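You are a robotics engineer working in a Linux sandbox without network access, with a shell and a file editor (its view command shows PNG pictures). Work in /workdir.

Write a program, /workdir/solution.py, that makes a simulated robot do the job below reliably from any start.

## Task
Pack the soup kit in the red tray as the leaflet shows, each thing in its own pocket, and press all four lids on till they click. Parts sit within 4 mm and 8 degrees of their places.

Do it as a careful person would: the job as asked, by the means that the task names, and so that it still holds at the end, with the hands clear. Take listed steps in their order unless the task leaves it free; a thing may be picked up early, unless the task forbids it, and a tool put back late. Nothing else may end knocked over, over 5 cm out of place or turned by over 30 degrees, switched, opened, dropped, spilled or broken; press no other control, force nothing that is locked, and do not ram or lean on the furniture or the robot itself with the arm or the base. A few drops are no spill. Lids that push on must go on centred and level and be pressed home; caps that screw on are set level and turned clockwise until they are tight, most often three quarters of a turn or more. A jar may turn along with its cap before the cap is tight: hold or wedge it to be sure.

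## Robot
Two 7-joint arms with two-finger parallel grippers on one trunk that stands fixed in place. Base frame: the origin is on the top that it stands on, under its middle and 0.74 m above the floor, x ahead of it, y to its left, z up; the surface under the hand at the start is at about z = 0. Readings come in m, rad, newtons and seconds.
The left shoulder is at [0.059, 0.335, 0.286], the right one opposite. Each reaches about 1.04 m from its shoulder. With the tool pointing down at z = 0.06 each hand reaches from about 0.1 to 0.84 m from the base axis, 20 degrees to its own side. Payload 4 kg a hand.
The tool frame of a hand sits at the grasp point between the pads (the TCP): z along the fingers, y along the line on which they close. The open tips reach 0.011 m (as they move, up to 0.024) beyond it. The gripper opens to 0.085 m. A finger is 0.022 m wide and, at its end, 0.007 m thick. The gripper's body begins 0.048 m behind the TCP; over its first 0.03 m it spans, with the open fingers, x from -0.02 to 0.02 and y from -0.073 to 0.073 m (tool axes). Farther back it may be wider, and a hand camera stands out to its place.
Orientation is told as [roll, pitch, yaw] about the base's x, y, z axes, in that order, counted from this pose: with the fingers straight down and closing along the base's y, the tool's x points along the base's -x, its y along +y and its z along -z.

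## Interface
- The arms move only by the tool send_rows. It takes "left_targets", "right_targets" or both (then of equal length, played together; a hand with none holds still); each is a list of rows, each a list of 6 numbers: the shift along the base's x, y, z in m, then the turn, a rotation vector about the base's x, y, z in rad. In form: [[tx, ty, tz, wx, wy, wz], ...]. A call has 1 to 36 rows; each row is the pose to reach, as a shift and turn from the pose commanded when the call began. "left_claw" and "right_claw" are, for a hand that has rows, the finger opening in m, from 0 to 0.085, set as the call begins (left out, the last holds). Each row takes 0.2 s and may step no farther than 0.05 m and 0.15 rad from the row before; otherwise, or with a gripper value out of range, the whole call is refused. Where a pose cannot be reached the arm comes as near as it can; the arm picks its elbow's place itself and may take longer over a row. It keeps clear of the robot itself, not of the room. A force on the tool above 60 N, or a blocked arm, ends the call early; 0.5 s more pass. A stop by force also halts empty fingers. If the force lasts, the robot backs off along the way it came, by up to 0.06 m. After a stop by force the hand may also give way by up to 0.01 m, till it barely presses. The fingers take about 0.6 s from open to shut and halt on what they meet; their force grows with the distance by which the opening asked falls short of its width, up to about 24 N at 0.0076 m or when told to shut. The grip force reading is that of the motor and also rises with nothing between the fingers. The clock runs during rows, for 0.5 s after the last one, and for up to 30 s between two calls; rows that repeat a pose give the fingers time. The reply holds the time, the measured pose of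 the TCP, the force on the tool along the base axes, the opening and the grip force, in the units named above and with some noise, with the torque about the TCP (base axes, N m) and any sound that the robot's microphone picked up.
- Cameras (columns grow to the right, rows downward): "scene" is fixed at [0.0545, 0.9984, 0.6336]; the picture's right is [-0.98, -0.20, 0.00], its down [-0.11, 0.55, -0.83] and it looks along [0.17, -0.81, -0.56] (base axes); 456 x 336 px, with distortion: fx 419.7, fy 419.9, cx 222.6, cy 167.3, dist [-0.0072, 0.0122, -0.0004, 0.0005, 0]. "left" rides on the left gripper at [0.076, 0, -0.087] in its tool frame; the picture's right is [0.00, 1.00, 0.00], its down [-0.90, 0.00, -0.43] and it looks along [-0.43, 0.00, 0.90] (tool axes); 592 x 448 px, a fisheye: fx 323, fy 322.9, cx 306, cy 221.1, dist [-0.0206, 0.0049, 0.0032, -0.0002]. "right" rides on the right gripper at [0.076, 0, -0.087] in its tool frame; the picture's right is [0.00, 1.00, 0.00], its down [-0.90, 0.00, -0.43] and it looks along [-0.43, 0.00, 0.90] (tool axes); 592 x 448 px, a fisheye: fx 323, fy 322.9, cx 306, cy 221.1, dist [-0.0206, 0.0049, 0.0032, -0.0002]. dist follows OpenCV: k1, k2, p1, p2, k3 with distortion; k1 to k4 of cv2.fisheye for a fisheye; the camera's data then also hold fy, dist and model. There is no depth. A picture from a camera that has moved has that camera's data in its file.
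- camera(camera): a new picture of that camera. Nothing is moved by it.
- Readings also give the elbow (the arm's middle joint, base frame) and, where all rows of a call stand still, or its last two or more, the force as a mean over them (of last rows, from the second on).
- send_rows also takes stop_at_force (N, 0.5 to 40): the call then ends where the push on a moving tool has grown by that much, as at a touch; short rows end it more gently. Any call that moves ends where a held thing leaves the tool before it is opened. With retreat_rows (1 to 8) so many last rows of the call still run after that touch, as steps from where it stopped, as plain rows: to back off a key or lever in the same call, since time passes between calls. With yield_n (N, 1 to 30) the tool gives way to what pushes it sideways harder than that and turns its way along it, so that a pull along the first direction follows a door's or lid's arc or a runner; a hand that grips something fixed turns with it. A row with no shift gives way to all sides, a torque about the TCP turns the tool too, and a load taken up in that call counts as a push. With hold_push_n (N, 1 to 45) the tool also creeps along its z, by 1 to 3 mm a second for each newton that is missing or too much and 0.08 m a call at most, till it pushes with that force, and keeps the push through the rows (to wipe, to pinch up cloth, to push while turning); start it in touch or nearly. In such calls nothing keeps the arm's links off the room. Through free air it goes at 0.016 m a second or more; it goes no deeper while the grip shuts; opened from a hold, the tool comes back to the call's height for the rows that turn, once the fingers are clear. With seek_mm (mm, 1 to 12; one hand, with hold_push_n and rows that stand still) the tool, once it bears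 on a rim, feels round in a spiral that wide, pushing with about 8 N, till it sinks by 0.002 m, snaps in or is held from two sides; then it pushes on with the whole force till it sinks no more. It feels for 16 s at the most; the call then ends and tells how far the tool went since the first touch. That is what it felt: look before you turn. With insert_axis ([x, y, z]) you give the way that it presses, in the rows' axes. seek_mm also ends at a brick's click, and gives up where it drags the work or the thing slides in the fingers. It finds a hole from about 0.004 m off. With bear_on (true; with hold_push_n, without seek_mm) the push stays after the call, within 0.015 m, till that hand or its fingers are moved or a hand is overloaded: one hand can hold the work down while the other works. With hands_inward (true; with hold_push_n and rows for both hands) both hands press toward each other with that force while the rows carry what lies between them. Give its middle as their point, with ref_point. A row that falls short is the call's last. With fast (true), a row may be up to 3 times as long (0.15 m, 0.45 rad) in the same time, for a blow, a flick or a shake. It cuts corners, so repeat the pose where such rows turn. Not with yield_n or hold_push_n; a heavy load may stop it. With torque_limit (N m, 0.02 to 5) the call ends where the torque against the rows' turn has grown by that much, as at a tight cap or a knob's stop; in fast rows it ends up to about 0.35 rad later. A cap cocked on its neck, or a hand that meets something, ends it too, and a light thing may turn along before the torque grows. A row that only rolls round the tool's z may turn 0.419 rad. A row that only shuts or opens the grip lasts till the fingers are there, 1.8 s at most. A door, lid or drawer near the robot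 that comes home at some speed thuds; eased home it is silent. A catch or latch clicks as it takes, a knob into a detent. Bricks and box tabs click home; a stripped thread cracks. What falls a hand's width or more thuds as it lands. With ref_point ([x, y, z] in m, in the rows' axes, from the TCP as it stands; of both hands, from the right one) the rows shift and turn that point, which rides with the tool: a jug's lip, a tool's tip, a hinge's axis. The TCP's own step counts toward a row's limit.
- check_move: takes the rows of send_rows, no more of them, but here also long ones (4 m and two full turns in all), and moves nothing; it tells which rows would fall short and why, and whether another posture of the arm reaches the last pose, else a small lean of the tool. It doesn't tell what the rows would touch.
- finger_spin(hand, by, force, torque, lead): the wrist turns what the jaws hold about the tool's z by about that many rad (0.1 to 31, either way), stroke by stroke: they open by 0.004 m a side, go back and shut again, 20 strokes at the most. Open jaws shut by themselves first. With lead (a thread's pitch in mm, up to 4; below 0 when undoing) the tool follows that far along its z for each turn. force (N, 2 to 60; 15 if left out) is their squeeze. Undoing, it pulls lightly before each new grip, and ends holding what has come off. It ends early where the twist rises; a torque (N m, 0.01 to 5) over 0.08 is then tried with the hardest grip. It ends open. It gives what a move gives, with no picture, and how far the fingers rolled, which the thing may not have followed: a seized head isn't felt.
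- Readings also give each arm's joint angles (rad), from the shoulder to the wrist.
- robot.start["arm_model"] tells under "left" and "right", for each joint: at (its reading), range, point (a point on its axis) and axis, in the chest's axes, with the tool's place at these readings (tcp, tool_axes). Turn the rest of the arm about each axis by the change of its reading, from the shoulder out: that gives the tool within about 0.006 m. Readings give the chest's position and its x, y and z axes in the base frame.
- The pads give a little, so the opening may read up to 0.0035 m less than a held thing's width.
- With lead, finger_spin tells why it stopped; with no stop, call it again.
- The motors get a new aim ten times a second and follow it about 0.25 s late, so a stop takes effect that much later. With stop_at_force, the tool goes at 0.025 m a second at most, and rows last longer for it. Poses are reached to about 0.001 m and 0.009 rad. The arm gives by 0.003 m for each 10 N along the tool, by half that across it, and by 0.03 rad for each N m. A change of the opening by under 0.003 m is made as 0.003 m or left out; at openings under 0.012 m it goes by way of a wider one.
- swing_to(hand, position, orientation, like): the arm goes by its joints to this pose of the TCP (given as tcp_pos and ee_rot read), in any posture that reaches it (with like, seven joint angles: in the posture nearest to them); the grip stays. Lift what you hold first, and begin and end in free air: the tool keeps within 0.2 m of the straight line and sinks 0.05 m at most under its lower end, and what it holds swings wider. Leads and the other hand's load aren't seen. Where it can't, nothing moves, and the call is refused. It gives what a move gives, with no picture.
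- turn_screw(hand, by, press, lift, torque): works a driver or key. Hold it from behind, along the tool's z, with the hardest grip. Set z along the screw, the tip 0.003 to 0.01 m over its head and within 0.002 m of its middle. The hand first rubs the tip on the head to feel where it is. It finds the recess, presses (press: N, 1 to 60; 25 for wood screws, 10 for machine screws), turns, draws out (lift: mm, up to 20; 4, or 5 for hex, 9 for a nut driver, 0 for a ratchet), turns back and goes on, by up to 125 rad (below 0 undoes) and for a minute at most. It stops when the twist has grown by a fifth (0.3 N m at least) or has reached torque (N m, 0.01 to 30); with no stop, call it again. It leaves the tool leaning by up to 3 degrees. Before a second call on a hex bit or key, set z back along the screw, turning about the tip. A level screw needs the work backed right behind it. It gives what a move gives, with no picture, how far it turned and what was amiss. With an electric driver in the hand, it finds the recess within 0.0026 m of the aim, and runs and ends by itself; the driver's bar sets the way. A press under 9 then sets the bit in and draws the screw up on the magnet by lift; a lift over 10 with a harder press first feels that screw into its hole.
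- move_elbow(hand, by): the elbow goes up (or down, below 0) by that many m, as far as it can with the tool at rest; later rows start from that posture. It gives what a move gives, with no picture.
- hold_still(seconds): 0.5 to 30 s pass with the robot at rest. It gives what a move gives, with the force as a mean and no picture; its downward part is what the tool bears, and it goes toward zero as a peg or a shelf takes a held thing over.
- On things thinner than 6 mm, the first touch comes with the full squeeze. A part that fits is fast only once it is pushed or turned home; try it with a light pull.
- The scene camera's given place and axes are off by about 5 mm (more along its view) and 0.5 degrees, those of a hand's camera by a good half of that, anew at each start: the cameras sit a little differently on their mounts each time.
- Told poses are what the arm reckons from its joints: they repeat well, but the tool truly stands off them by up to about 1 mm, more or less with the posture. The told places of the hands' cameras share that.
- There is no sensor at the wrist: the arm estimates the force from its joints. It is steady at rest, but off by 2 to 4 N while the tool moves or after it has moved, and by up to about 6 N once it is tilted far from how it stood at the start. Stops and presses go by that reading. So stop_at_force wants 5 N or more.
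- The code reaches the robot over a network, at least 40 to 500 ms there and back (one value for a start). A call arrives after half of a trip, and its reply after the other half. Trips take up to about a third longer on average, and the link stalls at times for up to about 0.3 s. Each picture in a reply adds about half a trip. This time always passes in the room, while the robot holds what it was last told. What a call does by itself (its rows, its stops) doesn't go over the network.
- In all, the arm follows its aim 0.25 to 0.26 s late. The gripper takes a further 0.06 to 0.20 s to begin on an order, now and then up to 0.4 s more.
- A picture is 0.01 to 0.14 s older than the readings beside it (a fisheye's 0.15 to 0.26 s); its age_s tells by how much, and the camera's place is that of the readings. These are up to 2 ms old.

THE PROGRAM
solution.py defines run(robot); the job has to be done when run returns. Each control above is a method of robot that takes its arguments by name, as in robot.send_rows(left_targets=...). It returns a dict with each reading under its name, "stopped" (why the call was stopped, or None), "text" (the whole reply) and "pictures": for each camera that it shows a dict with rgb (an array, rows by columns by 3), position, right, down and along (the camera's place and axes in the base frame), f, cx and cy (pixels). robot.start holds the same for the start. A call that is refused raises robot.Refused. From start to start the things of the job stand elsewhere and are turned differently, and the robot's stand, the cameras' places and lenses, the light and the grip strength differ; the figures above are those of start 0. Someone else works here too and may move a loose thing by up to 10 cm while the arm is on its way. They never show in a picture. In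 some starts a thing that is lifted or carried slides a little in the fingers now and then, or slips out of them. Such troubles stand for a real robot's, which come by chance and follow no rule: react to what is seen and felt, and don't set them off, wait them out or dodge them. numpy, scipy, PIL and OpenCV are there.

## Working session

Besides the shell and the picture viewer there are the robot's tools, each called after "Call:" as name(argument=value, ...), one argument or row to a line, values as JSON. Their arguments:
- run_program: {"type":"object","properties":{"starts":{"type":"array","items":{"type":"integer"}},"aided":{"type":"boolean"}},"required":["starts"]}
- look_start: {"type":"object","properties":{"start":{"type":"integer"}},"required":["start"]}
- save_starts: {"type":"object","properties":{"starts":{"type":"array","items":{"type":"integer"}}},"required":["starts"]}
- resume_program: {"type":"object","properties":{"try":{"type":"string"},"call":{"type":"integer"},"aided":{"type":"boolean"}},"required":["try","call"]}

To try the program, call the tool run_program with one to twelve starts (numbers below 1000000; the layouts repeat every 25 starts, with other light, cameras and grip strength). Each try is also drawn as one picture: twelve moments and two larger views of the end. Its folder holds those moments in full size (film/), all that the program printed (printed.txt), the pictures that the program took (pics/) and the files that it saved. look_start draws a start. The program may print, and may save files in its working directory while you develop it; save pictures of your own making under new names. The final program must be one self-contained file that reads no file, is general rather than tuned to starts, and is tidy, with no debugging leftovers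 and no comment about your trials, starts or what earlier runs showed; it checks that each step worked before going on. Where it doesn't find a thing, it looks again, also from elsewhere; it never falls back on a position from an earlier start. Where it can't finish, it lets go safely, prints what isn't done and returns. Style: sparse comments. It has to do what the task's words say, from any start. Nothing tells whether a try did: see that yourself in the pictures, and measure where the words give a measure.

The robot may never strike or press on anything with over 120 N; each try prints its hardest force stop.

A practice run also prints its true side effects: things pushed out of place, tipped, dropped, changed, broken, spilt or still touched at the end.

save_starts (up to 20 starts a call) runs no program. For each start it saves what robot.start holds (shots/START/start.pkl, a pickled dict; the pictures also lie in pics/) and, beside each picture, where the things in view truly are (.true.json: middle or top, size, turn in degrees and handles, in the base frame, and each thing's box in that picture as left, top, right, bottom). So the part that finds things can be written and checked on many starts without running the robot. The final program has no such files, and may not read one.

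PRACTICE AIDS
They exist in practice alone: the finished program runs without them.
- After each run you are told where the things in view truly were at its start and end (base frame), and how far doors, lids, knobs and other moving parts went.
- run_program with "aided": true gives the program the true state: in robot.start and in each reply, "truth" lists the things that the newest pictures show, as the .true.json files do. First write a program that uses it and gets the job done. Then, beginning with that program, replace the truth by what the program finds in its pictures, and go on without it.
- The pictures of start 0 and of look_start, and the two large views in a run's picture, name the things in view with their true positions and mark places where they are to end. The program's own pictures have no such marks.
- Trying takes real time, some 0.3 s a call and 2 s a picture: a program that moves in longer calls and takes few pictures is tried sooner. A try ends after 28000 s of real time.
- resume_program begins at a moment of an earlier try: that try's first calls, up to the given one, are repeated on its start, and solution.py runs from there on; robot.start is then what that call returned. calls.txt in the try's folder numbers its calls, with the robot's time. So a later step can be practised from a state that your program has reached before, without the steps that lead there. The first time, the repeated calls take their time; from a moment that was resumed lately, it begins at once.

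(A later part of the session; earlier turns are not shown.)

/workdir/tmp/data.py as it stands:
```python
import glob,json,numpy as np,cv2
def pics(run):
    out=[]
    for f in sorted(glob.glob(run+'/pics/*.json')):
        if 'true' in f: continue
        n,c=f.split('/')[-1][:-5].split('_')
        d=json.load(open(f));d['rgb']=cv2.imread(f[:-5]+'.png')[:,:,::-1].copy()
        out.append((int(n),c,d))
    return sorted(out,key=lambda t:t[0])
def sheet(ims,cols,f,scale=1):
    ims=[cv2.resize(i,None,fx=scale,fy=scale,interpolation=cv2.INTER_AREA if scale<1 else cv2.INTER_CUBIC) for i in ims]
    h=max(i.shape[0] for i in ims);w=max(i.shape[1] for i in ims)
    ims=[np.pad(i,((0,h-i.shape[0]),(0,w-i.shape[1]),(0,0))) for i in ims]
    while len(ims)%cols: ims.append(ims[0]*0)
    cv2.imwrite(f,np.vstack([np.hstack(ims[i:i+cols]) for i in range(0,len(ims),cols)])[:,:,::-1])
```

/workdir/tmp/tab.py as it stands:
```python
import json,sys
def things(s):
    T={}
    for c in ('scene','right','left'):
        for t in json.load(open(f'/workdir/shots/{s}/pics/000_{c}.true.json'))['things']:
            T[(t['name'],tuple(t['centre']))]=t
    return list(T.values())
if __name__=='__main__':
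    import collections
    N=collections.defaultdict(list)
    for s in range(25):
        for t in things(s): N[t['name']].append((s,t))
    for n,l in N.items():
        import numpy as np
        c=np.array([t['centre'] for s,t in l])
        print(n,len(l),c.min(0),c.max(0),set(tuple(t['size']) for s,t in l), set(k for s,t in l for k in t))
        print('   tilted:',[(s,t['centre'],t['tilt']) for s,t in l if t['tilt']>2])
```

```bash
cd /workdir && cat src/e_plan.py
```

```text
# ---------------------------------------------------------------- planning

CARRY = 0.062
SPINS = np.arange(24) * PI / 12


@dataclass(eq=False)
class Grasp:
    """How a thing is held: its middle in the tool frame, and the tool's axes in its own frame."""
    hand: Hand
    kind: Kind
    offset: np.ndarray
    axes: np.ndarray

    def tool(self, pos, frame):
        axes = frame @ self.axes
        return pos - axes @ self.offset, axes

    def points(self):
        """Corners of the held thing in the tool frame."""
        if self.kind is HANDLE:
            return self.offset + (box_points(-COVER_HALF, COVER_HALF, 0.06) - 0.016 * UP) @ self.axes
        return self.offset + self.kind.corners @ self.axes


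def angle_between(a, b):
    return np.arccos(np.clip((np.einsum("...ij,...ij", a, b) - 1) / 2, -1, 1))


def slant(axes):
    return np.arccos(np.clip(-axes[..., 2, 2], -1, 1))


def held_width(kind):
    return kind.width - 0.0025 * kind.soft


def spread(kind, tight):
    return kind.width + (0.012 if not tight or kind is HANDLE else 0.004 if kind.form == "round" and not kind.soft else 0.003)


def alike(thing):
    """All the frames of a thing that can't be told from its own."""
    kind = thing.kind
    if kind.form != "box":
        return yawed(np.arctan2(thing.axes[1, 2], thing.axes[0, 2]) * (thing.tilt > 0.01)) @ pitched(thing.tilt) @ yawed(SPINS)
    frames = thing.axes @ yawed(SPINS[::12 if kind is HANDLE else 6])
    return np.vstack([frames, frames @ pitched(PI)]) if kind is TOFU else frames


def pose_cost(world, hand, pos, axes, finger_points, without=None):
    """Zero for an easy pose, more as the joints or the room get tight, infinite if it can't be taken."""
    tips = pos + finger_points @ axes.T
    if world.height_of(tips) < 0.001:
        return np.inf
    slack = hand.slack(pos, axes)
    gap = world.room_round(tips, without)
    inside = world.in_tray(tips[tips[:, 2].argmin()]) > 0
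    if slack < 0.04 or gap < (0.0003 if inside else -0.003):
        return np.inf
    body = pos + BODY @ axes.T
    room = min(world.height_of(body), world.room_round(body), world.to_fixtures(np.vstack([tips[::3], body])).min())
    if room < 0.004:
        return np.inf
    wanted = 0.003 if inside else 0.006
    return 6 * max(0.2 - slack, 0) + 800 * max(wanted - gap, 0) + 1500 * max(0.001 - gap, 0) + 150 * max(0.025 - room, 0)


def cheapest(options, rate, bound=np.inf):
    """The (cost, option) with the least sum of its own first entry and its rating, or (inf, None)."""
    best = np.inf, None
    for option in sorted(options, key=lambda option: option[0]):
        if option[0] >= min(best[0], bound):
            break
        cost = option[0] + rate(*option[1:])
        if cost < min(best[0], bound):
            best = cost, option[1:]
    return best


def seat_options(world, index):
    """(cost, middle, frame) of the ways to hold a thing as it is let go in its pocket."""
    seat = world.seats[index]
    kind = seat.kind
    if kind.form == "ball":
        inward = unit(np.sign(np.r_[world.tray[:2] - seat.pos[:2], 0]))
        # Where the fingers find no room beside it, a ball is let go just over its pocket.
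        return [(600 * shift + 200 * rise, seat.pos + shift * inward + rise * UP, frame)
                for rise in (0, 0.026) for shift in (0, 0.001, 0.002) for frame in yawed(SPINS)]
    frames = [frame for frame in alike(seat) if frame[2, 2] > 0]
    options = [(0, seat.pos, frame) for frame in frames]
    if kind is TOFU:  # rolled away from a wall, the outer finger clears it
        for roll in (0.24, -0.24, 0.32, -0.32):
            for frame in frames @ turn([roll, 0, 0]):
                rise = kind.half[0] * np.sin(abs(roll))
                options.append((4 * abs(roll), seat.pos + kind.half[2] * (frame[:, 2] - UP) + rise * UP, frame))
    return options


def spare_options(world, thing):
    """Ways to set a thing down on the mat: upright, or else on its side if that is as far as one grasp can turn it."""
    kind = thing.kind
    tilts = [0, PI / 2, -PI / 2] if kind.soft and thing.tilt > 1.2 else [0]
    return [(0.5 * rank + 12 * abs(tilt), np.r_[spot[:2], MAT_TOP - np.min(kind.corners @ frame[2])], frame)
            for rank, spot in enumerate(world.free_spots(thing)) for tilt in tilts for frame in yawed(SPINS) @ pitched(tilt)]


def plan_put(world, grasp, options, like, without=None, bound=np.inf):
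    """(cost, (TCP, axes)) of the best way to let go, lifted as far as the fingertips need."""
    kind = grasp.kind
    points = fingers(held_width(kind), spread(kind, True))
    lowest = 0.0 if kind in SEAT_HEIGHT else 0.001
    poses = []
    for cost, middle, frame in options:
        pos, axes = grasp.tool(middle, frame)
        floor = POCKET_TOP if world.in_tray(middle) > 0 else MAT_TOP
        lift = max(lowest, floor + 0.0012 - pos[2] - np.min(points @ axes[2]))
        if lift < 0.006:
            cost += 200 * (lift - lowest) + 3 * slant(axes) ** 2 + 0.25 * angle_between(axes, like)
            poses.append((cost, pos + lift * UP, axes))
    return cheapest(poses, lambda pos, axes: pose_cost(world, grasp.hand, pos, axes, points, without), bound)


def plan_transfer(world, hands, thing, options, pitches, failed):
    """(cost, grasp, TCP and axes for the pick) of the best way to take a thing to one of the options."""
    kind, frames = thing.kind, alike(thing)
    points = fingers(held_width(kind), spread(kind, world.in_tray(thing.pos) > 0))
    styles = [(2 * rank + 0.7 * k + 0.04 * side ** 2 * (1 + 2 * kind.soft) + 0.001 * abs(pitch), hand, depth, side, pitch)
              for rank, hand in zip((0, 0.25), hands) for k, depth in enumerate(kind.depths)
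              for side in (0, 3, -3, 6, -6) for pitch in pitches]
    best = np.inf, None, None
    for prior, hand, depth, side, pitch in sorted(styles, key=lambda style: style[0]):
        offset = np.array([side / 1000, 0, tip_reach(held_width(kind)) - depth / 1000])
        grasp = Grasp(hand, kind, offset, tool_axes(0, np.radians(pitch)))
        places, turns = grasp.tool(thing.pos, frames)
        costs = prior + 5 * slant(turns) ** 2 + 3 * abs(turns[:, 2, 1]) + 0.25 * angle_between(turns, hand.axes)
        costs += sum(1.5 * (angle_between(turns, axes) < 0.4) for who, axes in failed if who is hand)
        picks = [pick for pick in zip(costs, places, turns) if slant(pick[2]) < 0.96]
        cost, pick = cheapest(picks, lambda pos, axes: pose_cost(world, hand, pos, axes, points, thing), best[0])
        if pick:
            cost += plan_put(world, grasp, options, pick[1], thing, best[0] - cost)[0]
            if cost < best[0]:
                best = cost, grasp, pick
    return best


def plan_look(world, hand, target, toward, like, load):
    """A pose whose camera sees the target from near the given direction, with the tool turned like the given one."""
    points = np.vstack([fingers(float(hand.opening)), load])
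    yaws = yawed(heading(like @ DOWN_TOOL) + SPINS)
    options = []
    for pitch in (0,) if len(load) else (0, 0.3, -0.3, 0.6, -0.6):
        for axes in yaws @ tool_axes(0, pitch):
            bottom = np.min(np.vstack([points, BODY]) @ axes[2]) - CAMERA_AT @ axes[2]
            for off in (0, 0.2, 0.42):
                back = axes @ [np.sin(off), 0, -np.cos(off)]
                for more in (0, 0.05):
                    distance = max(0.17, (CARRY - bottom - target[2]) / back[2]) + more
                    cost = 6 * length(back - toward) + abs(pitch) + 0.8 * angle_between(axes, like) + 20 * more
                    options.append((cost, target + distance * back - axes @ CAMERA_AT, axes))
    pose = cheapest(options, lambda pos, axes: pose_cost(world, hand, pos, axes, points))[1]
    if pose is None:
        raise Trouble("no place to look from")
    return pose


def plan_route(world, hand, pos, axes, load):
    """Poses that lead up, across and down: straight, or turning in the free lane down the table's middle."""
    points = np.vstack([fingers(float(hand.opening))[::4], load])

    def ways_out(pos, axes):
        top = np.r_[pos[:2], max(pos[2], CARRY - np.min(np.vstack([points, BODY]) @ axes[2]))]
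        lane = np.r_[np.clip(pos[0], 0.33, 0.40), top[1:]]
        home = np.r_[lane[0], hand.side * max(hand.side * pos[1], -0.18), top[2]]
        return [[(p, axes) for p in way] for way in ([top], [top, lane], [top, home])]

    def rate(route):
        legs = [hand.way(a, b, 0.04, 0.3) for a, b in zip(route, route[1:])]
        costs = [min(pose_cost(world, hand, *pose, points), 50) for leg in legs for pose in zip(*leg)]
        return max(costs[:-1], default=0)

    routes = [out + back[::-1] for out in ways_out(hand.pos, hand.axes) for back in ways_out(pos, axes)]
    options = [(0.1 * len(route) + 2 * length(np.diff([p for p, _ in route], axis=0)).sum(), route) for route in routes]
    return cheapest(options, rate)[1][0] + [(pos, axes)]
```

```bash
cd /workdir && cat src/f_job.py; cat tmp/dbg.py; cat tmp/mk.py
```

```text
# ---------------------------------------------------------------- the job

# Camera place, quarter turns and pitch of the pictures that cover the table.
SURVEY = {"right": [((0.40, -0.20), 3), ((0.24, -0.12), 3), ((0.24, 0.14), 3), ((0.36, 0.22), 1), ((0.22, 0.06), 1),
                    ((0.25, -0.18), 1), ((0.32, -0.36), 1)],
          "left": [((0.36, 0.28), 3), ((0.33, 0.50), 3), ((0.46, 0.50), 1), ((0.33, 0.42), 1)]}
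PARKED = {"left": (np.array([0.33, 0.54, 0.30]), tool_axes(-PI / 2, 0.1)), "right": (np.array([0.40, -0.40, 0.30]), tool_axes(PI))}
NOTHING = np.zeros((0, 3))
LIMIT = 12


class Packer:
    def __init__(self, robot):
        self.robot = robot
        self.left, self.right = Hand(robot, "left"), Hand(robot, "right")
        self.hand = self.left
        self.world, self.held, self.packed = None, None, set()
        self.taken, self.failed = None, []

    # moving

    def hands(self):
        return [self.hand, self.left if self.hand is self.right else self.right]

    def load(self):
        return self.held.points() if self.held else NOTHING

    def travel(self, pos, axes, hand=None):
        hand = hand or self.hand
        for stop in plan_route(self.world, hand, pos, axes, self.load() if hand is self.hand else NOTHING):
            if length(stop[0] - hand.pos) > 0.002 or angle_between(stop[1], hand.axes) > 0.02:
                hand.move(*stop, step=0.02 if self.held else 0.035)
                hand.raise_elbow()
        if length(pos - hand.pos) > 0.003:
            hand.move(pos, axes)
        if length(pos - hand.pos) > 0.006:
            raise Trouble("the arm falls short of its aim")

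    def use(self, hand):
        if hand is not self.hand:
            self.travel(*PARKED[self.hand.name])
            self.hand = hand

    def above(self, pos, axes, along=UP):
        """The pose drawn back till hand and load clear the tray's rim."""
        points = np.vstack([fingers(float(self.hand.opening)), self.load()])
        return pos + along * max(CARRY - pos[2] - np.min(points @ axes[2]), 0.025) / along[2]

    # looking

    def look_at(self, target, toward=UP, like=None):
        like = self.hand.axes if like is None else like
        self.travel(*plan_look(self.world, self.hand, target, toward, like, self.load()))
        return self.hand.look()

    def overview(self, hand, shift):
        views = []
        for xy, quarters in SURVEY[hand.name]:
            axes = tool_axes(-quarters * PI / 2, 0.25)
            hand.swing(np.r_[xy, 0.32] + shift - axes @ CAMERA_AT, axes)
            views.append(hand.look())
        return views

    def calibrate(self, hand, tray):
        """Finds how the camera sits on the hand from pictures of the tray all round."""
        views = []
        for k in range(4):
            axes = tool_axes(-PI / 2 * (k + (hand is self.left)))
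            for back, side, z in ((0.06, 0.0, 0.19), (0.12, 0.08 * (-1) ** k, 0.30)):
                pos = np.r_[min(tray[0], 0.39), tray[1], z] + axes @ ([back, side, 0] - CAMERA_AT)
                hand.swing(pos, axes)
                views.append(hand.look())
        if not hand.mount.any() and fit_tray(views, tray, calibrate=True) is None:
            raise Trouble("the tray was lost from sight")
        return views

    def survey(self, shift):
        """Looks over the whole table with both hands and finds everything afresh."""
        if self.world:
            self.travel(*PARKED[self.hand.name])
        for hand in (self.left, self.right):
            hand.grip(0.085)
        self.left.swing(*PARKED["left"])
        views, tray = [self.left.look()], None
        for hand in (self.right, self.left):
            self.hand = hand
            if hand is self.right:
                views += self.overview(hand, shift)
                tray = find_tray(views)
                if tray is None and self.world:
                    tray = self.world.tray
                if tray is None:
                    raise Trouble("the tray is not in sight")
            if hand is self.right or not hand.mount.any():
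                views += self.calibrate(hand, tray)
            if hand is self.left:
                views += self.overview(hand, shift)
            else:
                hand.swing(*PARKED[hand.name])
        for view in views:
            view.mount(view.hand.mount)
        tray = fit_tray(views[1:], tray)
        if tray is None:
            raise Trouble("the tray is not in sight")
        world = World(views, tray, self.packed)
        world.loose = world.find_handle(views, AREA)
        world.loose += world.detect(views, AREA, [POCKETS[index][0] for index in self.missing()[:-1]])
        self.world = world

    def missing(self):
        return [index for index in range(len(POCKETS)) if index not in self.packed]

    def track_tray(self, views):
        tray = fit_tray(views, self.world.tray)
        if tray is None:
            raise Trouble("the tray has moved")
        self.world.set_tray(tray)

    def locate(self, thing, like):
        """Measures a loose thing from straight above, and from the sides if it may not lie flat."""
        world = self.world
        views = [self.look_at(thing.pos, like=like)]
        if thing.kind is HANDLE:
            found = world.judge(thing, views, (3, 3, 0, 0, 0, 3))
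        else:
            uneven = thing.tilt > 0.1 or np.ptp(world.ground(thing.pos + ring(12) * 0.028)) > 0.005
            if uneven and thing.kind.form != "ball" or world.in_tray(thing.pos) > 0:
                out = thing.axes[:, 2]
                sides = ring(4 if thing.tilt > 0.8 else 2) @ yawed(np.arctan2(out[1], out[0])).T
                views += [self.look_at(thing.pos, unit(UP + 0.75 * side)) for side in sides]
            found = world.identify(thing.kind, thing.pos, views)
        if found.score < (0.15 if thing.kind.patches else 0.28):
            raise Trouble(f"the {thing.kind.name} is not where it was")
        thing.pos, thing.axes, thing.score = found.pos, found.axes, found.score
        world.note_strays(views[0], thing.pos)

    def inspect(self, index):
        world = self.world
        inward = unit(np.r_[world.tray[:2] - world.seats[index].pos[:2], 0])
        views = [self.look_at(world.seats[index].pos, toward) for toward in (UP, unit(UP + 0.45 * inward))]
        self.track_tray(views)
        self.check_pocket(index, views, 0.003)

    def inspect_all(self):
        """Checks all the food once more before the tray is shut."""
        world, views = self.world, []
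        indices = sorted(self.packed)[6:]
        for pos in (world.seats[index].pos for index in indices):
            if all(unit(view.pos - pos)[2] < 0.93 for view in world.best_views(views, pos)):
                views.append(self.look_at(pos))
        self.track_tray(views)
        for index in indices:
            self.check_pocket(index, world.best_views(views, world.seats[index].pos, 3), 0.004)

    def check_pocket(self, index, views, tolerance):
        """Counts the pocket as packed, or a thing that sits badly in it as loose again."""
        world, seat = self.world, self.world.seats[index]
        kind = seat.kind
        lean, spin = 5 * (kind.form != "ball"), 3 * (kind is TOFU)
        flat = fit(seat, views, (2, 2, 0, 0, 0, spin))
        free = fit(flat, views, (1.5, 1.5, 3, lean, lean, spin))
        off = length(flat.pos - seat.pos)
        self.packed.discard(index)
        if free.score - 0.6 * colour_miss(free, views) < 0.3:
            raise Trouble(f"the {kind.name} is not in its pocket")
        if free.score > flat.score + 0.1:
            world.loose.append(free)
        elif off > 0.005 or off > tolerance and plan_transfer(world, self.hands(), flat, seat_options(world, index), [0], [])[1]:
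            world.loose.append(flat)
        else:
            self.packed.add(index)
        return flat

    def check_hold(self, view):
        hand, grasp = self.hand, self.held
        expected = Thing(grasp.kind, hand.pos + hand.axes @ grasp.offset, hand.axes @ grasp.axes.T)
        seen = fit(expected, [view], (0, 0, 3, 0, 0, 0))
        if seen.score < 0.28:
            raise Trouble(f"the {grasp.kind.name} is not where it was in the fingers")
        if length(seen.pos - expected.pos) > 0.0042:
            grasp.offset = (seen.pos - hand.pos) @ hand.axes
            raise Trouble(f"the {grasp.kind.name} has slid in the fingers")

    # handling

    def plan(self, thing, index, hands):
        """A grasp that takes the thing to its pocket, or else one that stands it upright on the mat first."""
        world, kind = self.world, thing.kind
        if thing.tilt < 0.1:
            cost, grasp, pick = plan_transfer(world, hands, thing, seat_options(world, index), [0], self.failed)
            if grasp and pose_cost(world, grasp.hand, *pick, fingers(kind.width), thing) < 3:
                return grasp, pick, True
        pitches = [0, 12, -12, 24, -24, 34, -34, 45, -45] + [56, -56, 90, -90, 112, -112, 135, -135] * kind.soft
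        cost, grasp, pick = plan_transfer(world, hands, thing, spare_options(world, thing), pitches, self.failed)
        if grasp is None:
            raise Trouble(f"the {kind.name} is out of reach")
        return grasp, pick, False

    def close_on(self, kind):
        """Lids are gripped hard, to be pressed on; food is held as lightly as will do."""
        hand = self.hand
        if kind in SEAT_HEIGHT:
            hand.grip(0.0)
        elif kind.form == "round" and not kind.soft:
            hand.grip(kind.width - 0.006)
        else:
            hand.grip(kind.width + (0.0005 if kind.soft else 0.002))
            if hand.opening > kind.width + 0.004:
                raise Trouble(f"the {kind.name} lies askew in the fingers")
            hand.clasp(0.45 if kind.soft else 1.5, kind.width - 0.006)
        if not -0.006 < hand.opening - kind.width < 0.004 or hand.pinch < 0.3:
            raise Trouble(f"the {kind.name} was missed")

    def pick(self, thing, grasp, pos, axes):
        world, hand, kind = self.world, self.hand, thing.kind
        back = unit(UP - axes[2, 1] * axes[:, 1])
        hand.grip(spread(kind, world.in_tray(thing.pos) > 0))
        hover = self.above(pos, axes, back)
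        self.travel(hover, axes)
        hand.settle(hover, axes)
        view = hand.look()
        seen = fit(thing, [view], (2, 2, 0, 0, 0, 0))
        if seen.score < 0.15 or length(seen.pos - thing.pos) > 0.005:
            raise Trouble(f"the {kind.name} has moved")
        world.note_strays(view, thing.pos)
        tips = pos + fingers(float(hand.opening)) @ axes.T
        if any(distance_to(stray, tips).min() < 0 for stray in world.strays) or not hand.lower(pos, axes):
            raise Trouble(f"something is in the way at the {kind.name}")
        hand.settle(pos, axes, 0.001)
        self.close_on(kind)
        world.loose.remove(thing)
        self.held = replace(grasp, offset=(thing.pos - hand.pos) @ hand.axes * [1, 0, 1])
        hand.move(self.above(pos, axes), axes, step=0.008)

    def bring(self, options):
        """Carries the held thing over the best of the options and returns the pose for letting go."""
        pose = plan_put(self.world, self.held, options, self.hand.axes)[1]
        if pose is None:
            raise Trouble(f"there is no room to set the {self.held.kind.name} down")
        hover = self.above(*pose)
        self.travel(hover, pose[1])
        self.hand.settle(hover, pose[1])
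        return pose

    def let_go(self):
        hand, kind = self.hand, self.held.kind
        self.held = None
        hand.grip(spread(kind, True))
        hand.move(self.above(hand.pos, hand.axes, unit(UP - hand.axes[2, 1] * hand.axes[:, 1])), step=0.005)

    def set_aside(self, thing):
        hand, grasp = self.hand, self.held
        options = [(0, thing.pos, thing.axes @ spin) for spin in yawed(SPINS[::12])] if thing.kind is HANDLE else spare_options(self.world, thing)
        pos, axes = self.bring(options)
        hand.lower(pos, axes)
        self.world.loose.append(Thing(thing.kind, pos + axes @ grasp.offset, axes @ grasp.axes.T))
        self.let_go()

    def aim(self, index):
        """Measures the held thing's place again, with the hand turned as it will be there."""
        world = self.world
        pose = plan_put(world, self.held, seat_options(world, index), self.hand.axes)[1]
        if pose is None:
            raise Trouble(f"there is no room for the {self.held.kind.name}")
        seat = world.seats[index]
        target = seat.pos if seat.kind is POT_LID else np.r_[(seat.pos[:2] + world.tray[:2]) / 2, 0.03]
        view = self.look_at(target, like=pose[1])
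        self.check_hold(view)
        if seat.kind is POT_LID:
            pot = fit(world.seats[index - 3], [view], (2.5, 2.5, 0, 0, 0, 0))
            if pot.score < 0.3:
                raise Trouble("the pot has moved")
            world.set_tray(world.tray + (pot.pos - seat.pos) * [1, 1, 0])
        else:
            self.track_tray([view])
        return seat_options(world, index)

    def turn_over(self):
        """Passes a pot lid to the other hand, which takes it from the far side."""
        giver, taker = self.hands()
        grasp, meeting = self.held, np.array([0.42, 0.0, 0.28])
        self.travel(*PARKED[giver.name])
        taker.grip(spread(POT_LID, False))
        axes = turn([-giver.side * PI / 2, 0, 0]) @ tool_axes(giver.side * PI / 2)
        giver.swing(meeting - axes @ grasp.offset, axes)
        middle = giver.pos + giver.axes @ grasp.offset
        axes = turn([-taker.side * PI / 2, 0, 0]) @ DOWN_TOOL
        grasp = Grasp(taker, POT_LID, UP * grasp.offset[2], DOWN_TOOL)
        pos = middle - axes @ grasp.offset
        taker.swing(pos - 0.08 * axes[:, 2], axes)
        for back in (0.02, 0, 0):
            taker.slide(pos - back * axes[:, 2])
        taker.grip(0.0)
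        giver.grip(spread(POT_LID, False))
        giver.slide(giver.pos - 0.08 * giver.axes[:, 2])
        self.hand, self.held = taker, grasp
        for hand in (giver, taker):
            hand.swing(*PARKED[hand.name])

    def put_in(self, index):
        hand = self.hand
        pos, axes = self.bring(self.aim(index))
        entry = pos + 0.010 * UP
        if hand.lower(entry, axes):
            hand.settle(entry, axes)
        hand.lower(pos, axes, 0.0015)
        if hand.pos[2] - pos[2] > 0.005:
            raise Trouble(f"the {self.held.kind.name} does not go into its pocket")
        self.let_go()
        self.inspect(index)

    def press_on(self, index):
        """Feels for the place where the lid sinks over the rim, and presses there till it clicks."""
        hand = self.hand
        hand.clicked, touches = False, []
        reach = 0.0022 if self.held.kind is HANDLE else 0.0014
        for way in np.vstack([ring(3), 1.5 * ring(3)]) * reach:  # feeling about can push the tray along, so aim afresh
            pos, axes = self.bring(self.aim(index))
            hand.lower(pos + UP * (max(touches, default=0.003) + 0.007), axes)
            for at in pos + np.outer([0, 1, -1], axes @ way):
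                entry = at + UP * (max(touches, default=0.003) + 0.007)
                hand.move(hand.pos * [1, 1, 0] + UP * entry[2], axes)
                hand.settle(entry, axes, 0.0004)
                hand.lower(at + 0.003 * UP, axes, 0.001)
                touches.append(hand.pos[2] - pos[2])
                if touches[-1] < max(0.0048, max(touches) - 0.0025):
                    for push in np.arange(0.003, 0.0085, 0.001):
                        if hand.clicked or hand.force[2] > 28:
                            break
                        hand.move(np.r_[at[:2], hand.pos[2] - push], axes, step=0.002)
                if hand.clicked:
                    self.packed.add(index)
                    return self.let_go()
            hand.move(self.above(pos, axes), axes, step=0.008)
        if self.held.kind is POT_LID and min(touches) > 0.0048:  # it lies on the rim with its top
            self.turn_over()
        raise Trouble(f"the {self.held.kind.name} does not go on")

    def transfer(self, index):
        world, kind = self.world, POCKETS[index][0]
        if not world.of(kind):
            raise Trouble(f"no {kind.name} is in sight")
        thing = self.taken = min(world.of(kind), key=lambda thing: length(thing.pos[:2] - world.tray[:2]))
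        grasp, pick, direct = self.plan(thing, index, self.hands())
        self.use(grasp.hand)
        self.hand.grip(spread(kind, False))
        self.locate(thing, pick[1])
        grasp, pick, direct = self.plan(thing, index, [self.hand])
        self.failed.append((self.hand, pick[1]))
        self.pick(thing, grasp, *pick)
        if not direct:
            self.set_aside(thing)
        elif kind in SEAT_HEIGHT:
            self.press_on(index)
        else:
            self.put_in(index)
        self.failed.clear()

    def recover(self):
        """Sets down what is still held and draws the hand back."""
        hand = self.hand
        if self.held and hand.opening > self.held.kind.width - 0.008:
            try:
                self.set_aside(self.taken)
            except Trouble as trouble:
                print("Trouble:", trouble)
        self.held = None
        if self.world:
            if hand.pos[2] < 0.085:
                hand.grip(min(hand.opening + 0.005, 0.085))
            hand.move(self.above(hand.pos, hand.axes), step=0.008)

    def work(self):
        known, troubles = False, 0
        for _ in range(80):
            if not self.missing() or troubles > LIMIT:
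                break
            try:
                if not known:
                    self.recover()
                    self.survey(0.03 * min(troubles, 1) * ring(5)[2 * troubles % 5] * [0.5, 1, 0])
                    known = True
                if len(self.missing()) == 1 and not self.world.covered():
                    self.inspect_all()
                self.transfer(self.missing()[0])
            except (Trouble, self.robot.Refused) as trouble:
                print("Trouble:", trouble)
                known, troubles = False, troubles + 1
        self.recover()
        if self.world:
            self.travel(*PARKED[self.hand.name])


def run(robot):
    packer = Packer(robot)
    packer.work()
    missing = [POCKETS[index][0].name for index in packer.missing()]
    print("Not done: " + ", ".join(missing) if missing else "The kit is packed and all four lids have clicked.")
# ---- dev logging
import time as _time, traceback as _tb, pickle as _pk
_L = open("log.txt", "w")
_S = {"t": 0, "n": 0, "truth": {}, "depth": 0}
np.set_printoptions(precision=1, suppress=True, linewidth=200)
def _log(*a):
    print("%4d %6.1f" % (_S["n"], _S["t"]), " " * _S["depth"], *a, file=_L, flush=True)
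def _fmt(x):
    if isinstance(x, Thing): return "<%s %s tilt %.0f yaw %.0f s%.2f>" % (x.kind.name, x.pos * 1000, np.degrees(x.tilt), np.degrees(heading(x.axes)), x.score)
    if isinstance(x, Grasp): return "<%s off %s pitch %.0f>" % (x.hand.name, x.offset * 1000, np.degrees(slant(x.axes)))
    if isinstance(x, Hand): return x.name
    if isinstance(x, View): return "view"
    if isinstance(x, np.ndarray) and x.shape == (3, 3): return "ax(yaw %.0f slant %.0f)" % (np.degrees(heading(x @ DOWN_TOOL)), np.degrees(slant(x)))
    if isinstance(x, np.ndarray): return str(x * 1000) if x.size < 8 else "arr"
    if isinstance(x, (list, tuple)): return "[" + ", ".join(map(_fmt, x[:4])) + ("..." if len(x) > 4 else "") + "]"
    if isinstance(x, float): return "%.4f" % x
    return str(x)
def _wrap(owner, name, after=None):
    f = owner[name] if isinstance(owner, dict) else getattr(owner, name)
    def g(*a, **k):
        args = a if isinstance(owner, dict) else a[1:]
        if not after: _log(name, *map(_fmt, args))
        _S["depth"] += 1; c = _time.process_time()
        try: r = f(*a, **k)
        finally: _S["depth"] -= 1
        if after: _log(name, after(r, *a), "cpu %.1f" % (_time.process_time() - c) if _time.process_time() - c > 2 else "")
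        return r
    owner.__setitem__(name, g) if isinstance(owner, dict) else setattr(owner, name, g)
def _state(h): return "at %s %s F %s open %.1f/%.1fN" % (h.pos * 1000, _fmt(h.axes), h.force, h.opening * 1000, h.pinch)
for _n in "survey transfer pick set_aside put_in press_on let_go inspect inspect_all recover use turn_over".split():
    _wrap(Packer, _n)
for _n in "plan bring".split():
    _wrap(Packer, _n, lambda r, *a: _fmt(r))
_wrap(Packer, "locate", lambda r, s, t, *a: _fmt(t) + _true(t))
_wrap(Packer, "track_tray", lambda r, s, *a: "%.1f %.1f %.2f" % (s.world.tray[0] * 1000, s.world.tray[1] * 1000, np.degrees(s.world.tray[2])))
_wrap(Hand, "lower", lambda r, s, p, *a: "%s to %s %s" % (r, p * 1000, _state(s)))
_wrap(Hand, "grip", lambda r, s, o: "%.1f -> %s" % (o * 1000, _state(s)))
_wrap(Hand, "settle", lambda r, s, p, *a: "err %s" % ((s.pos - p) * 1000))
_route0 = plan_route
def plan_route(world, hand, pos, axes, load):
    r = _route0(world, hand, pos, axes, load)
    pts = np.vstack([fingers(float(hand.opening))[::4], load])
    c = [pose_cost(world, hand, *p, pts) for a, b in zip(r, r[1:-1]) for p in zip(*hand.way(a, b, 0.04, 0.3))]
    if max(c[:-1], default=0) > 8: _log("ROUTE cost", np.round(c, 1), _state(hand), "to", pos * 1000, _fmt(axes))
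    return r
_fit0 = fit
def fit(thing, views, *a, **k):
    r = _fit0(thing, views, *a, **k)
    import sys
    who = sys._getframe(1).f_code.co_name
    if who not in ("judge", "find_mat"): _log("fit in", who, _fmt(r), "moved", (r.pos - thing.pos) * 1000, "colour %.2f" % colour_miss(r, views), _true(r))
    return r
def _true(t):
    T = [(length(np.array(p) - t.pos), n, p) for n, p in _S["truth"].values()]
    if not T: return ""
    d, n, p = min(T)
    return " | true %s %s" % (n, (np.array(p) - t.pos) * 1000) if d < 0.03 else ""
_detect0 = World.detect
def _detect(self, *a):
    r = _detect0(self, *a)
    if a[1] is not AREA:
        if r: _log("  strays", *map(_fmt, r))
        return r
    _log("  found", len(self.loose + r), "of", len(a[2]) + 1, " ".join("%s(%d,%d,%d)%s%.2f" % ("".join(w[:2] for w in t.kind.name.split()), *t.pos * 1000, "t%d " % np.degrees(t.tilt) if t.tilt > .05 else "", t.score) for t in self.loose + r))
    import pickle
    pickle.dump(dict(tray=self.tray, mat=self.mat, cloth=self.cloth, packed=self.packed, leaf=(self.leaflet.pos, self.leaflet.axes), loose=[(t.kind.name, t.pos, t.axes) for t in self.loose + r]), open("world%d.pkl" % _S["n"], "wb"))
    return r
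World.detect = _detect
class _Robot:
    def __init__(s, r): s.r = r; s.start = r.start; s.Refused = r.Refused
    def __getattr__(s, name):
        def call(**k):
            _S["n"] += 1
            try: rep = getattr(s.r, name)(**k)
            except s.Refused as e:
                _log("REFUSED", name, e); raise
            _S["t"] = rep.get("t", _S["t"])
            if rep.get("truth") and name == "camera":
                _S["all"] = [{k: o.get(k) for k in ("name", "centre", "yaw", "tilt")} for o in rep["truth"]]
                _S["truth"] = {i: (o["name"], o.get("centre")) for i, o in enumerate(rep["truth"]) if isinstance(o, dict) and (o.get("centre"))}
            g = _P[0].held if _P else None
            if g and rep.get("truth") and name == "send_rows":
                n_ = g.hand.name; ax = Rotation.from_euler("xyz", rep[n_ + "_ee_rot"]).as_matrix() @ DOWN_TOOL
                c = np.array(rep[n_ + "_tcp_pos"]) + ax @ g.offset
                o = min(rep["truth"], key=lambda o: length(np.array(o["centre"]) - c)); d = (np.array(o["centre"]) - c) @ ax * 1000
                if length(d) < 20 and length(d - _S.get("slide", 0 * d)) > 2: _log("SLIDE", o["name"], d, "tilt", o["tilt"]); _S["slide"] = d
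            if not g: _S.pop("slide", None)
            if rep.get("stopped") and "as much as was asked" not in rep["stopped"]: _log("STOPPED", rep["stopped"])
            if rep.get("heard"): _log("HEARD", rep["heard"])
            extra = [l for l in rep["text"].splitlines() if l.strip() and not l.startswith(("t:", "left_", "right_", "chest")) and "joints allow" not in l]
            if extra and name not in ("camera", "move_elbow"): print(_S["n"], name, extra, file=_X, flush=True)
            return rep
        return call
_X = open("texts.txt", "w")
import json as _json
_V = open("views.jsonl", "w")
_look0 = Hand.look
def _look(h):
    v = _look0(h)
    print(_json.dumps(dict(n=_S["n"], hand=h.name, pos=h.pos.tolist(), axes=h.axes.tolist(), opening=float(h.opening), gain=h.gain.tolist(), mount=h.mount.tolist(), truth=_S.get("all"),
          held=_P[0].held and [_P[0].held.kind.name, _P[0].held.offset.tolist(), _P[0].held.axes.tolist()])), file=_V, flush=True)
    g = _P[0].held
    if g and _S["truth"]:
        c = h.pos + h.axes @ g.offset
        d, n, p = min((length(np.array(p) - c), n, p) for n, p in _S["truth"].values())
        if d < 0.02: _log("held", n, "true offset in tool", (np.array(p) - c) @ h.axes * 1000, "open %.1f" % (h.opening * 1000))
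    return v
Hand.look = _look
_P = []
_init0 = Packer.__init__
def _init(s, r):
    _init0(s, r); _P.append(s)
    if "_resume" in globals(): _resume(s)
Packer.__init__ = _init
_print0 = print
_run0 = run
def run(robot):
    globals()["print"] = lambda *a, **k: _print0(*a, **k) if "file" in k else (_print0(_S["n"], *a), _log("PRINT", *a))
    try: _run0(_Robot(robot))
    except Exception:
        _log(_tb.format_exc()); _print0(_tb.format_exc()[-600:])
    _print0("calls", _S["n"], "t", _S["t"], "cpu %.0f" % _time.process_time())
# python3 tmp/mk.py [extra.py]  -> solution.py
import sys,glob
s=''.join(open(f).read()+'\n\n' for f in sorted(glob.glob('/workdir/src/[a-y]_*.py'))).rstrip()+'\n'
for f in sys.argv[1:]: s+='\n\n'+open(f).read()
open('/workdir/solution.py','w').write(s)
```

```bash
cd /workdir && ls runs/029_start21 runs/037_start21 runs/038_start21 | head -60; grep -n -E "PRINT|STOPPED|HEARD|SLIDE|turn_over|REFUSED" runs/029_start21/log.txt | head -40; echo; grep -n -E "PRINT|STOPPED|HEARD|SLIDE|turn_over|REFUSED" runs/037_start21/log.txt | head -20; echo;  grep -n -E "PRINT|STOPPED|HEARD|SLIDE|turn_over|REFUSED" runs/038_start21/log.txt | head; cat tmp/r4.py; cat tmp/r1.py; cat tmp/dev.py
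```

```text
runs/029_start21:
calls.txt
film
film.png
log.txt
pics
printed.txt
solution.py
texts.txt
views.jsonl
world355.pkl
world493.pkl
world637.pkl
world84.pkl

runs/037_start21:
calls.txt
film
film.png
pics
printed.txt
solution.py

runs/038_start21:
calls.txt
film
film.png
pics
printed.txt
solution.py
150: 265  496.3    SLIDE pot lid [-2.1 -0.1 -0.3] tilt 0
151: 267  499.2    HEARD snap
169: 286  536.3  PRINT Trouble: the pot lid is not where it was in the fingers
218: 421  800.3  PRINT Trouble: the pot lid does not go on
267: 567 1072.2  PRINT Trouble: the pot lid does not go on
316: 704 1334.7  PRINT Trouble: the pot lid does not go on
325: 714 1358.5  PRINT Not done: pot lid, pot lid, white ball, white ball, white ball, black ball, black ball, black ball, tofu, tofu, dumpling, dumpling, lime, egg, tray lid


def _show(self):
    holder, viewer = self.hands()
    world, grasp = self.world, self.held
    meeting = np.array([0.42, world.tray[1] + 0.2, 0.085])
    lean = {hand: yawed(0.2) @ turn([-0.175 - hand.side * PI / 4, 0, 0]) for hand in (holder, viewer)}
    poses = [(meeting - axes @ grasp.offset, axes) for axes in lean[holder] @ tool_axes(SPINS)]
    poses = sorted((pose for pose in poses if holder.slack(*pose) > 0.1), key=lambda pose: holder.posture(*pose)[6])
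    pos, axes = max(((meeting - axes @ (CAMERA_AT + 0.115 * UP), axes) for axes in lean[viewer] @ tool_axes(SPINS[::12])), key=lambda pose: viewer.slack(*pose))
    viewer.grip(0.012)
    self.travel(*poses[0])
    self.travel(pos - 0.08 * axes[:, 2], axes, viewer)
    viewer.move(pos, axes)
    for pose in poses:
        holder.move(*pose)
        viewer.look()
        _log("SHOW", _json.dumps(dict(kind=grasp.kind.name, pos=holder.pos.tolist(), axes=holder.axes.tolist(), opening=float(holder.opening), offset=grasp.offset.tolist(), gaxes=grasp.axes.tolist())))
    viewer.move(pos - 0.08 * axes[:, 2], axes)
    self.travel(*PARKED[viewer.name], viewer)
def _work(self):
    self.survey(0 * UP)
    w = self.world
    for thing in w.of(LIME) + w.of(EGG) + sorted(w.of(BLACK_BALL), key=lambda t: t.pos[2])[:2] + w.of(WHITE_BALL)[:1]:
        try:
            self.taken = thing
            grasp, pick, direct = self.plan(thing, [k for k, p in enumerate(POCKETS) if p[0] is thing.kind][0], self.hands())
            self.use(grasp.hand)
            self.hand.grip(spread(thing.kind, False))
            self.locate(thing, pick[1])
            _log("TRUE", _json.dumps(min(_S["all"], key=lambda o: length(np.array(o["centre"]) - thing.pos))))
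            self.pick(thing, grasp, *pick)
            _show(self)
            self.set_aside(thing)
        except Trouble as t:
            print("Trouble", t); self.recover()
Packer.work = _work
def _run0(robot): Packer(robot).work()
def _resume(p):
    p.packed.update(range(18))
import sys,glob,types,numpy as np,cv2
sys.path.insert(0,'/workdir/tmp')
from data import pics,sheet
from tab import things as truth
def source(): return ''.join(open(f).read()+'\n\n' for f in sorted(glob.glob('/workdir/src/[a-y]_*.py'))).rstrip()+'\n'
S=types.ModuleType('S');sys.modules['S']=S
open('/workdir/tmp/_S.py','w').write(source())
exec(compile(source(),'/workdir/tmp/_S.py','exec'),S.__dict__)
CAMAX=np.array([[0,1,0],[-0.9028,0,-0.43],[-0.43,0,0.9028]])
class FakeHand:
    def __init__(s,n): s.name=n;s.mount=np.zeros(7);s.gain=np.ones(3);s.opening=0.085
    def view(s,d,opening=0.085):
        A=np.array([d['right'],d['down'],d['along']]);s.axes=A.T@CAMAX;s.pos=np.array(d['position'])-s.axes@S.CAMERA_AT;s.opening=opening
        return S.View(d,s)
RUNS={int(r.split('start')[1]):r for r in glob.glob('/workdir/runs/00[78]_start*')}
def survey(s):
    H={n:FakeHand(n) for n in ('left','right')}
    V=[H[c].view(d) for n,c,d in pics(RUNS[s]) if n]
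    t0=S.find_tray(V)
    T=[]
    for n,idx in (('right',(2,3,4,5,6)),('left',(10,11,12,13))):
        T.append(S.fit_tray([V[i] for i in idx],t0,True))
    for v in V: v.mount(v.hand.mount)
    return V,H,t0,T
def u8(a): return np.clip(a,0,255).astype('u1')
def top(a): return np.ascontiguousarray(a[::-1,::-1])
RUNS2={int(r.split('start')[1]):r for r in glob.glob('/workdir/runs/015_start*')}
def views(run):
    H={n:FakeHand(n) for n in ('left','right')}
    return [H[c].view(d) for n,c,d in pics(run) if n],H
KN={'black soup ball':'BLACK_BALL','white fish ball':'WHITE_BALL','small lime':'LIME','braised quail egg':'EGG','fried tofu piece':'TOFU','dumpling':'DUMPLING','white seasoning pot':'WHITE_POT','yellow seasoning pot':'YELLOW_POT','blue seasoning pot':'BLUE_POT','pot lid':'POT_LID'}
KN={k:getattr(S,v) for k,v in KN.items()}
np.set_printoptions(precision=2,suppress=True,linewidth=200)
def survey2(s):
    V,H=views(RUNS2[s]);t0=S.find_tray(V[:7])
    T=[S.fit_tray([V[i] for i in idx],t0,True) for idx in (range(7,15),range(15,23))]
    for v in V: v.mount(v.hand.mount)
    return V,H,t0,T
def anysurvey(s): return survey2(s) if s in RUNS2 else survey(s)
def draw(im,proj,th,col=(255,255,0),eye=None):
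    p,t,w=S.outline(th.kind,th.pos[None],th.axes[None],th.pos+S.UP*5 if eye is None else eye)
    for u in proj(p[0][w[0]>0]): cv2.circle(im,tuple(np.round(u).astype(int)),0,col,-1)
def topview(V,things,f=2,G=None):
    G=G or S.Grid((0.02,-0.42),(0.65,0.68),0.002/f)
    rgb,seen=G.mosaic(V,0.02);im=top(u8(rgb))
    pr=lambda p:(np.array(im.shape[:2])-1-(p[...,:2]-G.lo)/G.step)[...,::-1]
    for t in things:
        draw(im,pr,t);cv2.putText(im,'%s %.2f %d'%(''.join(w[:2] for w in t.kind.name.split()),t.score,np.degrees(t.tilt)),tuple((pr(t.pos)+[-30,-25]).astype(int)),0,.4,(0,0,255))
    return im
import json,os,pickle
def shots(run):
    """call number -> picture file"""
    f=sorted((p for p in glob.glob(run+'/pics/*.png') if not os.path.basename(p).startswith('000')),key=lambda p:int(os.path.basename(p).split('_')[0]))
    calls=[int(l.split()[0]) for l in open(run+'/calls.txt') if l.split()[-1]=='camera']
    return dict(zip(calls[-len(f):],f))
def pic(f):
    d=json.load(open(f[:-4]+'.json'));d['rgb']=cv2.imread(f)[:,:,::-1].copy();return d
class Run:
    def __init__(s,run):
        s.run=run if '/' in str(run) else glob.glob('/workdir/runs/%03d_*'%int(run))[0]
        s.f=shots(s.run);s.H={n:FakeHand(n) for n in ('left','right')};s.meta={}
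        if os.path.exists(s.run+'/views.jsonl'):
            s.meta={m['n']:m for m in map(json.loads,open(s.run+'/views.jsonl'))}
            s.f=dict(zip(s.meta,list(s.f.values())[-len(s.meta):]))
            for m in s.meta.values(): s.H[m['hand']].mount=np.array(m['mount'])
            if not s.H['right'].mount.any():
                V=[s.view(n) for n in list(s.meta)[:16]];S.fit_tray(V[8:16],S.find_tray(V[:8]),True)
        else:
            c=list(s.f);V=[s.view(n) for n in c[:27]];t0=S.find_tray(V[:7])
            for a in (V[7:15],V[15:23]): s.tray=S.fit_tray(a,t0,True)
    def view(s,n,opening=0.085):
        f=s.f[n];h=s.H[f.split('_')[-1][:-4]];d=pic(f)
        if n in s.meta:
            m=s.meta[n];h.pos,h.axes,h.opening,h.gain=np.array(m['pos']),np.array(m['axes']),m['opening'],np.array(m['gain']);v=S.View(d,h)
            v.truth=m.get('truth')
        else: v=h.view(d,opening)
        v.raw=d['rgb'];return v
def crop(v,pos,r=50,z=4,things=()):
    c=np.round(v.project(np.array(pos))).astype(int)
    im=np.pad(v.raw,((200,200),(200,200),(0,0)))[c[1]+200-r:c[1]+200+r,c[0]+200-r:c[0]+200+r]
    im=np.ascontiguousarray(cv2.resize(im,None,fx=z,fy=z,interpolation=cv2.INTER_CUBIC))
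    for t in things: draw(im,lambda p:(v.project(p)-c+r+0.5)*z-0.5,t,eye=v.pos)
    return imgrep: runs/037_start21/log.txt: No such file or directory
grep: runs/038_start21/log.txt: No such file or directory
```

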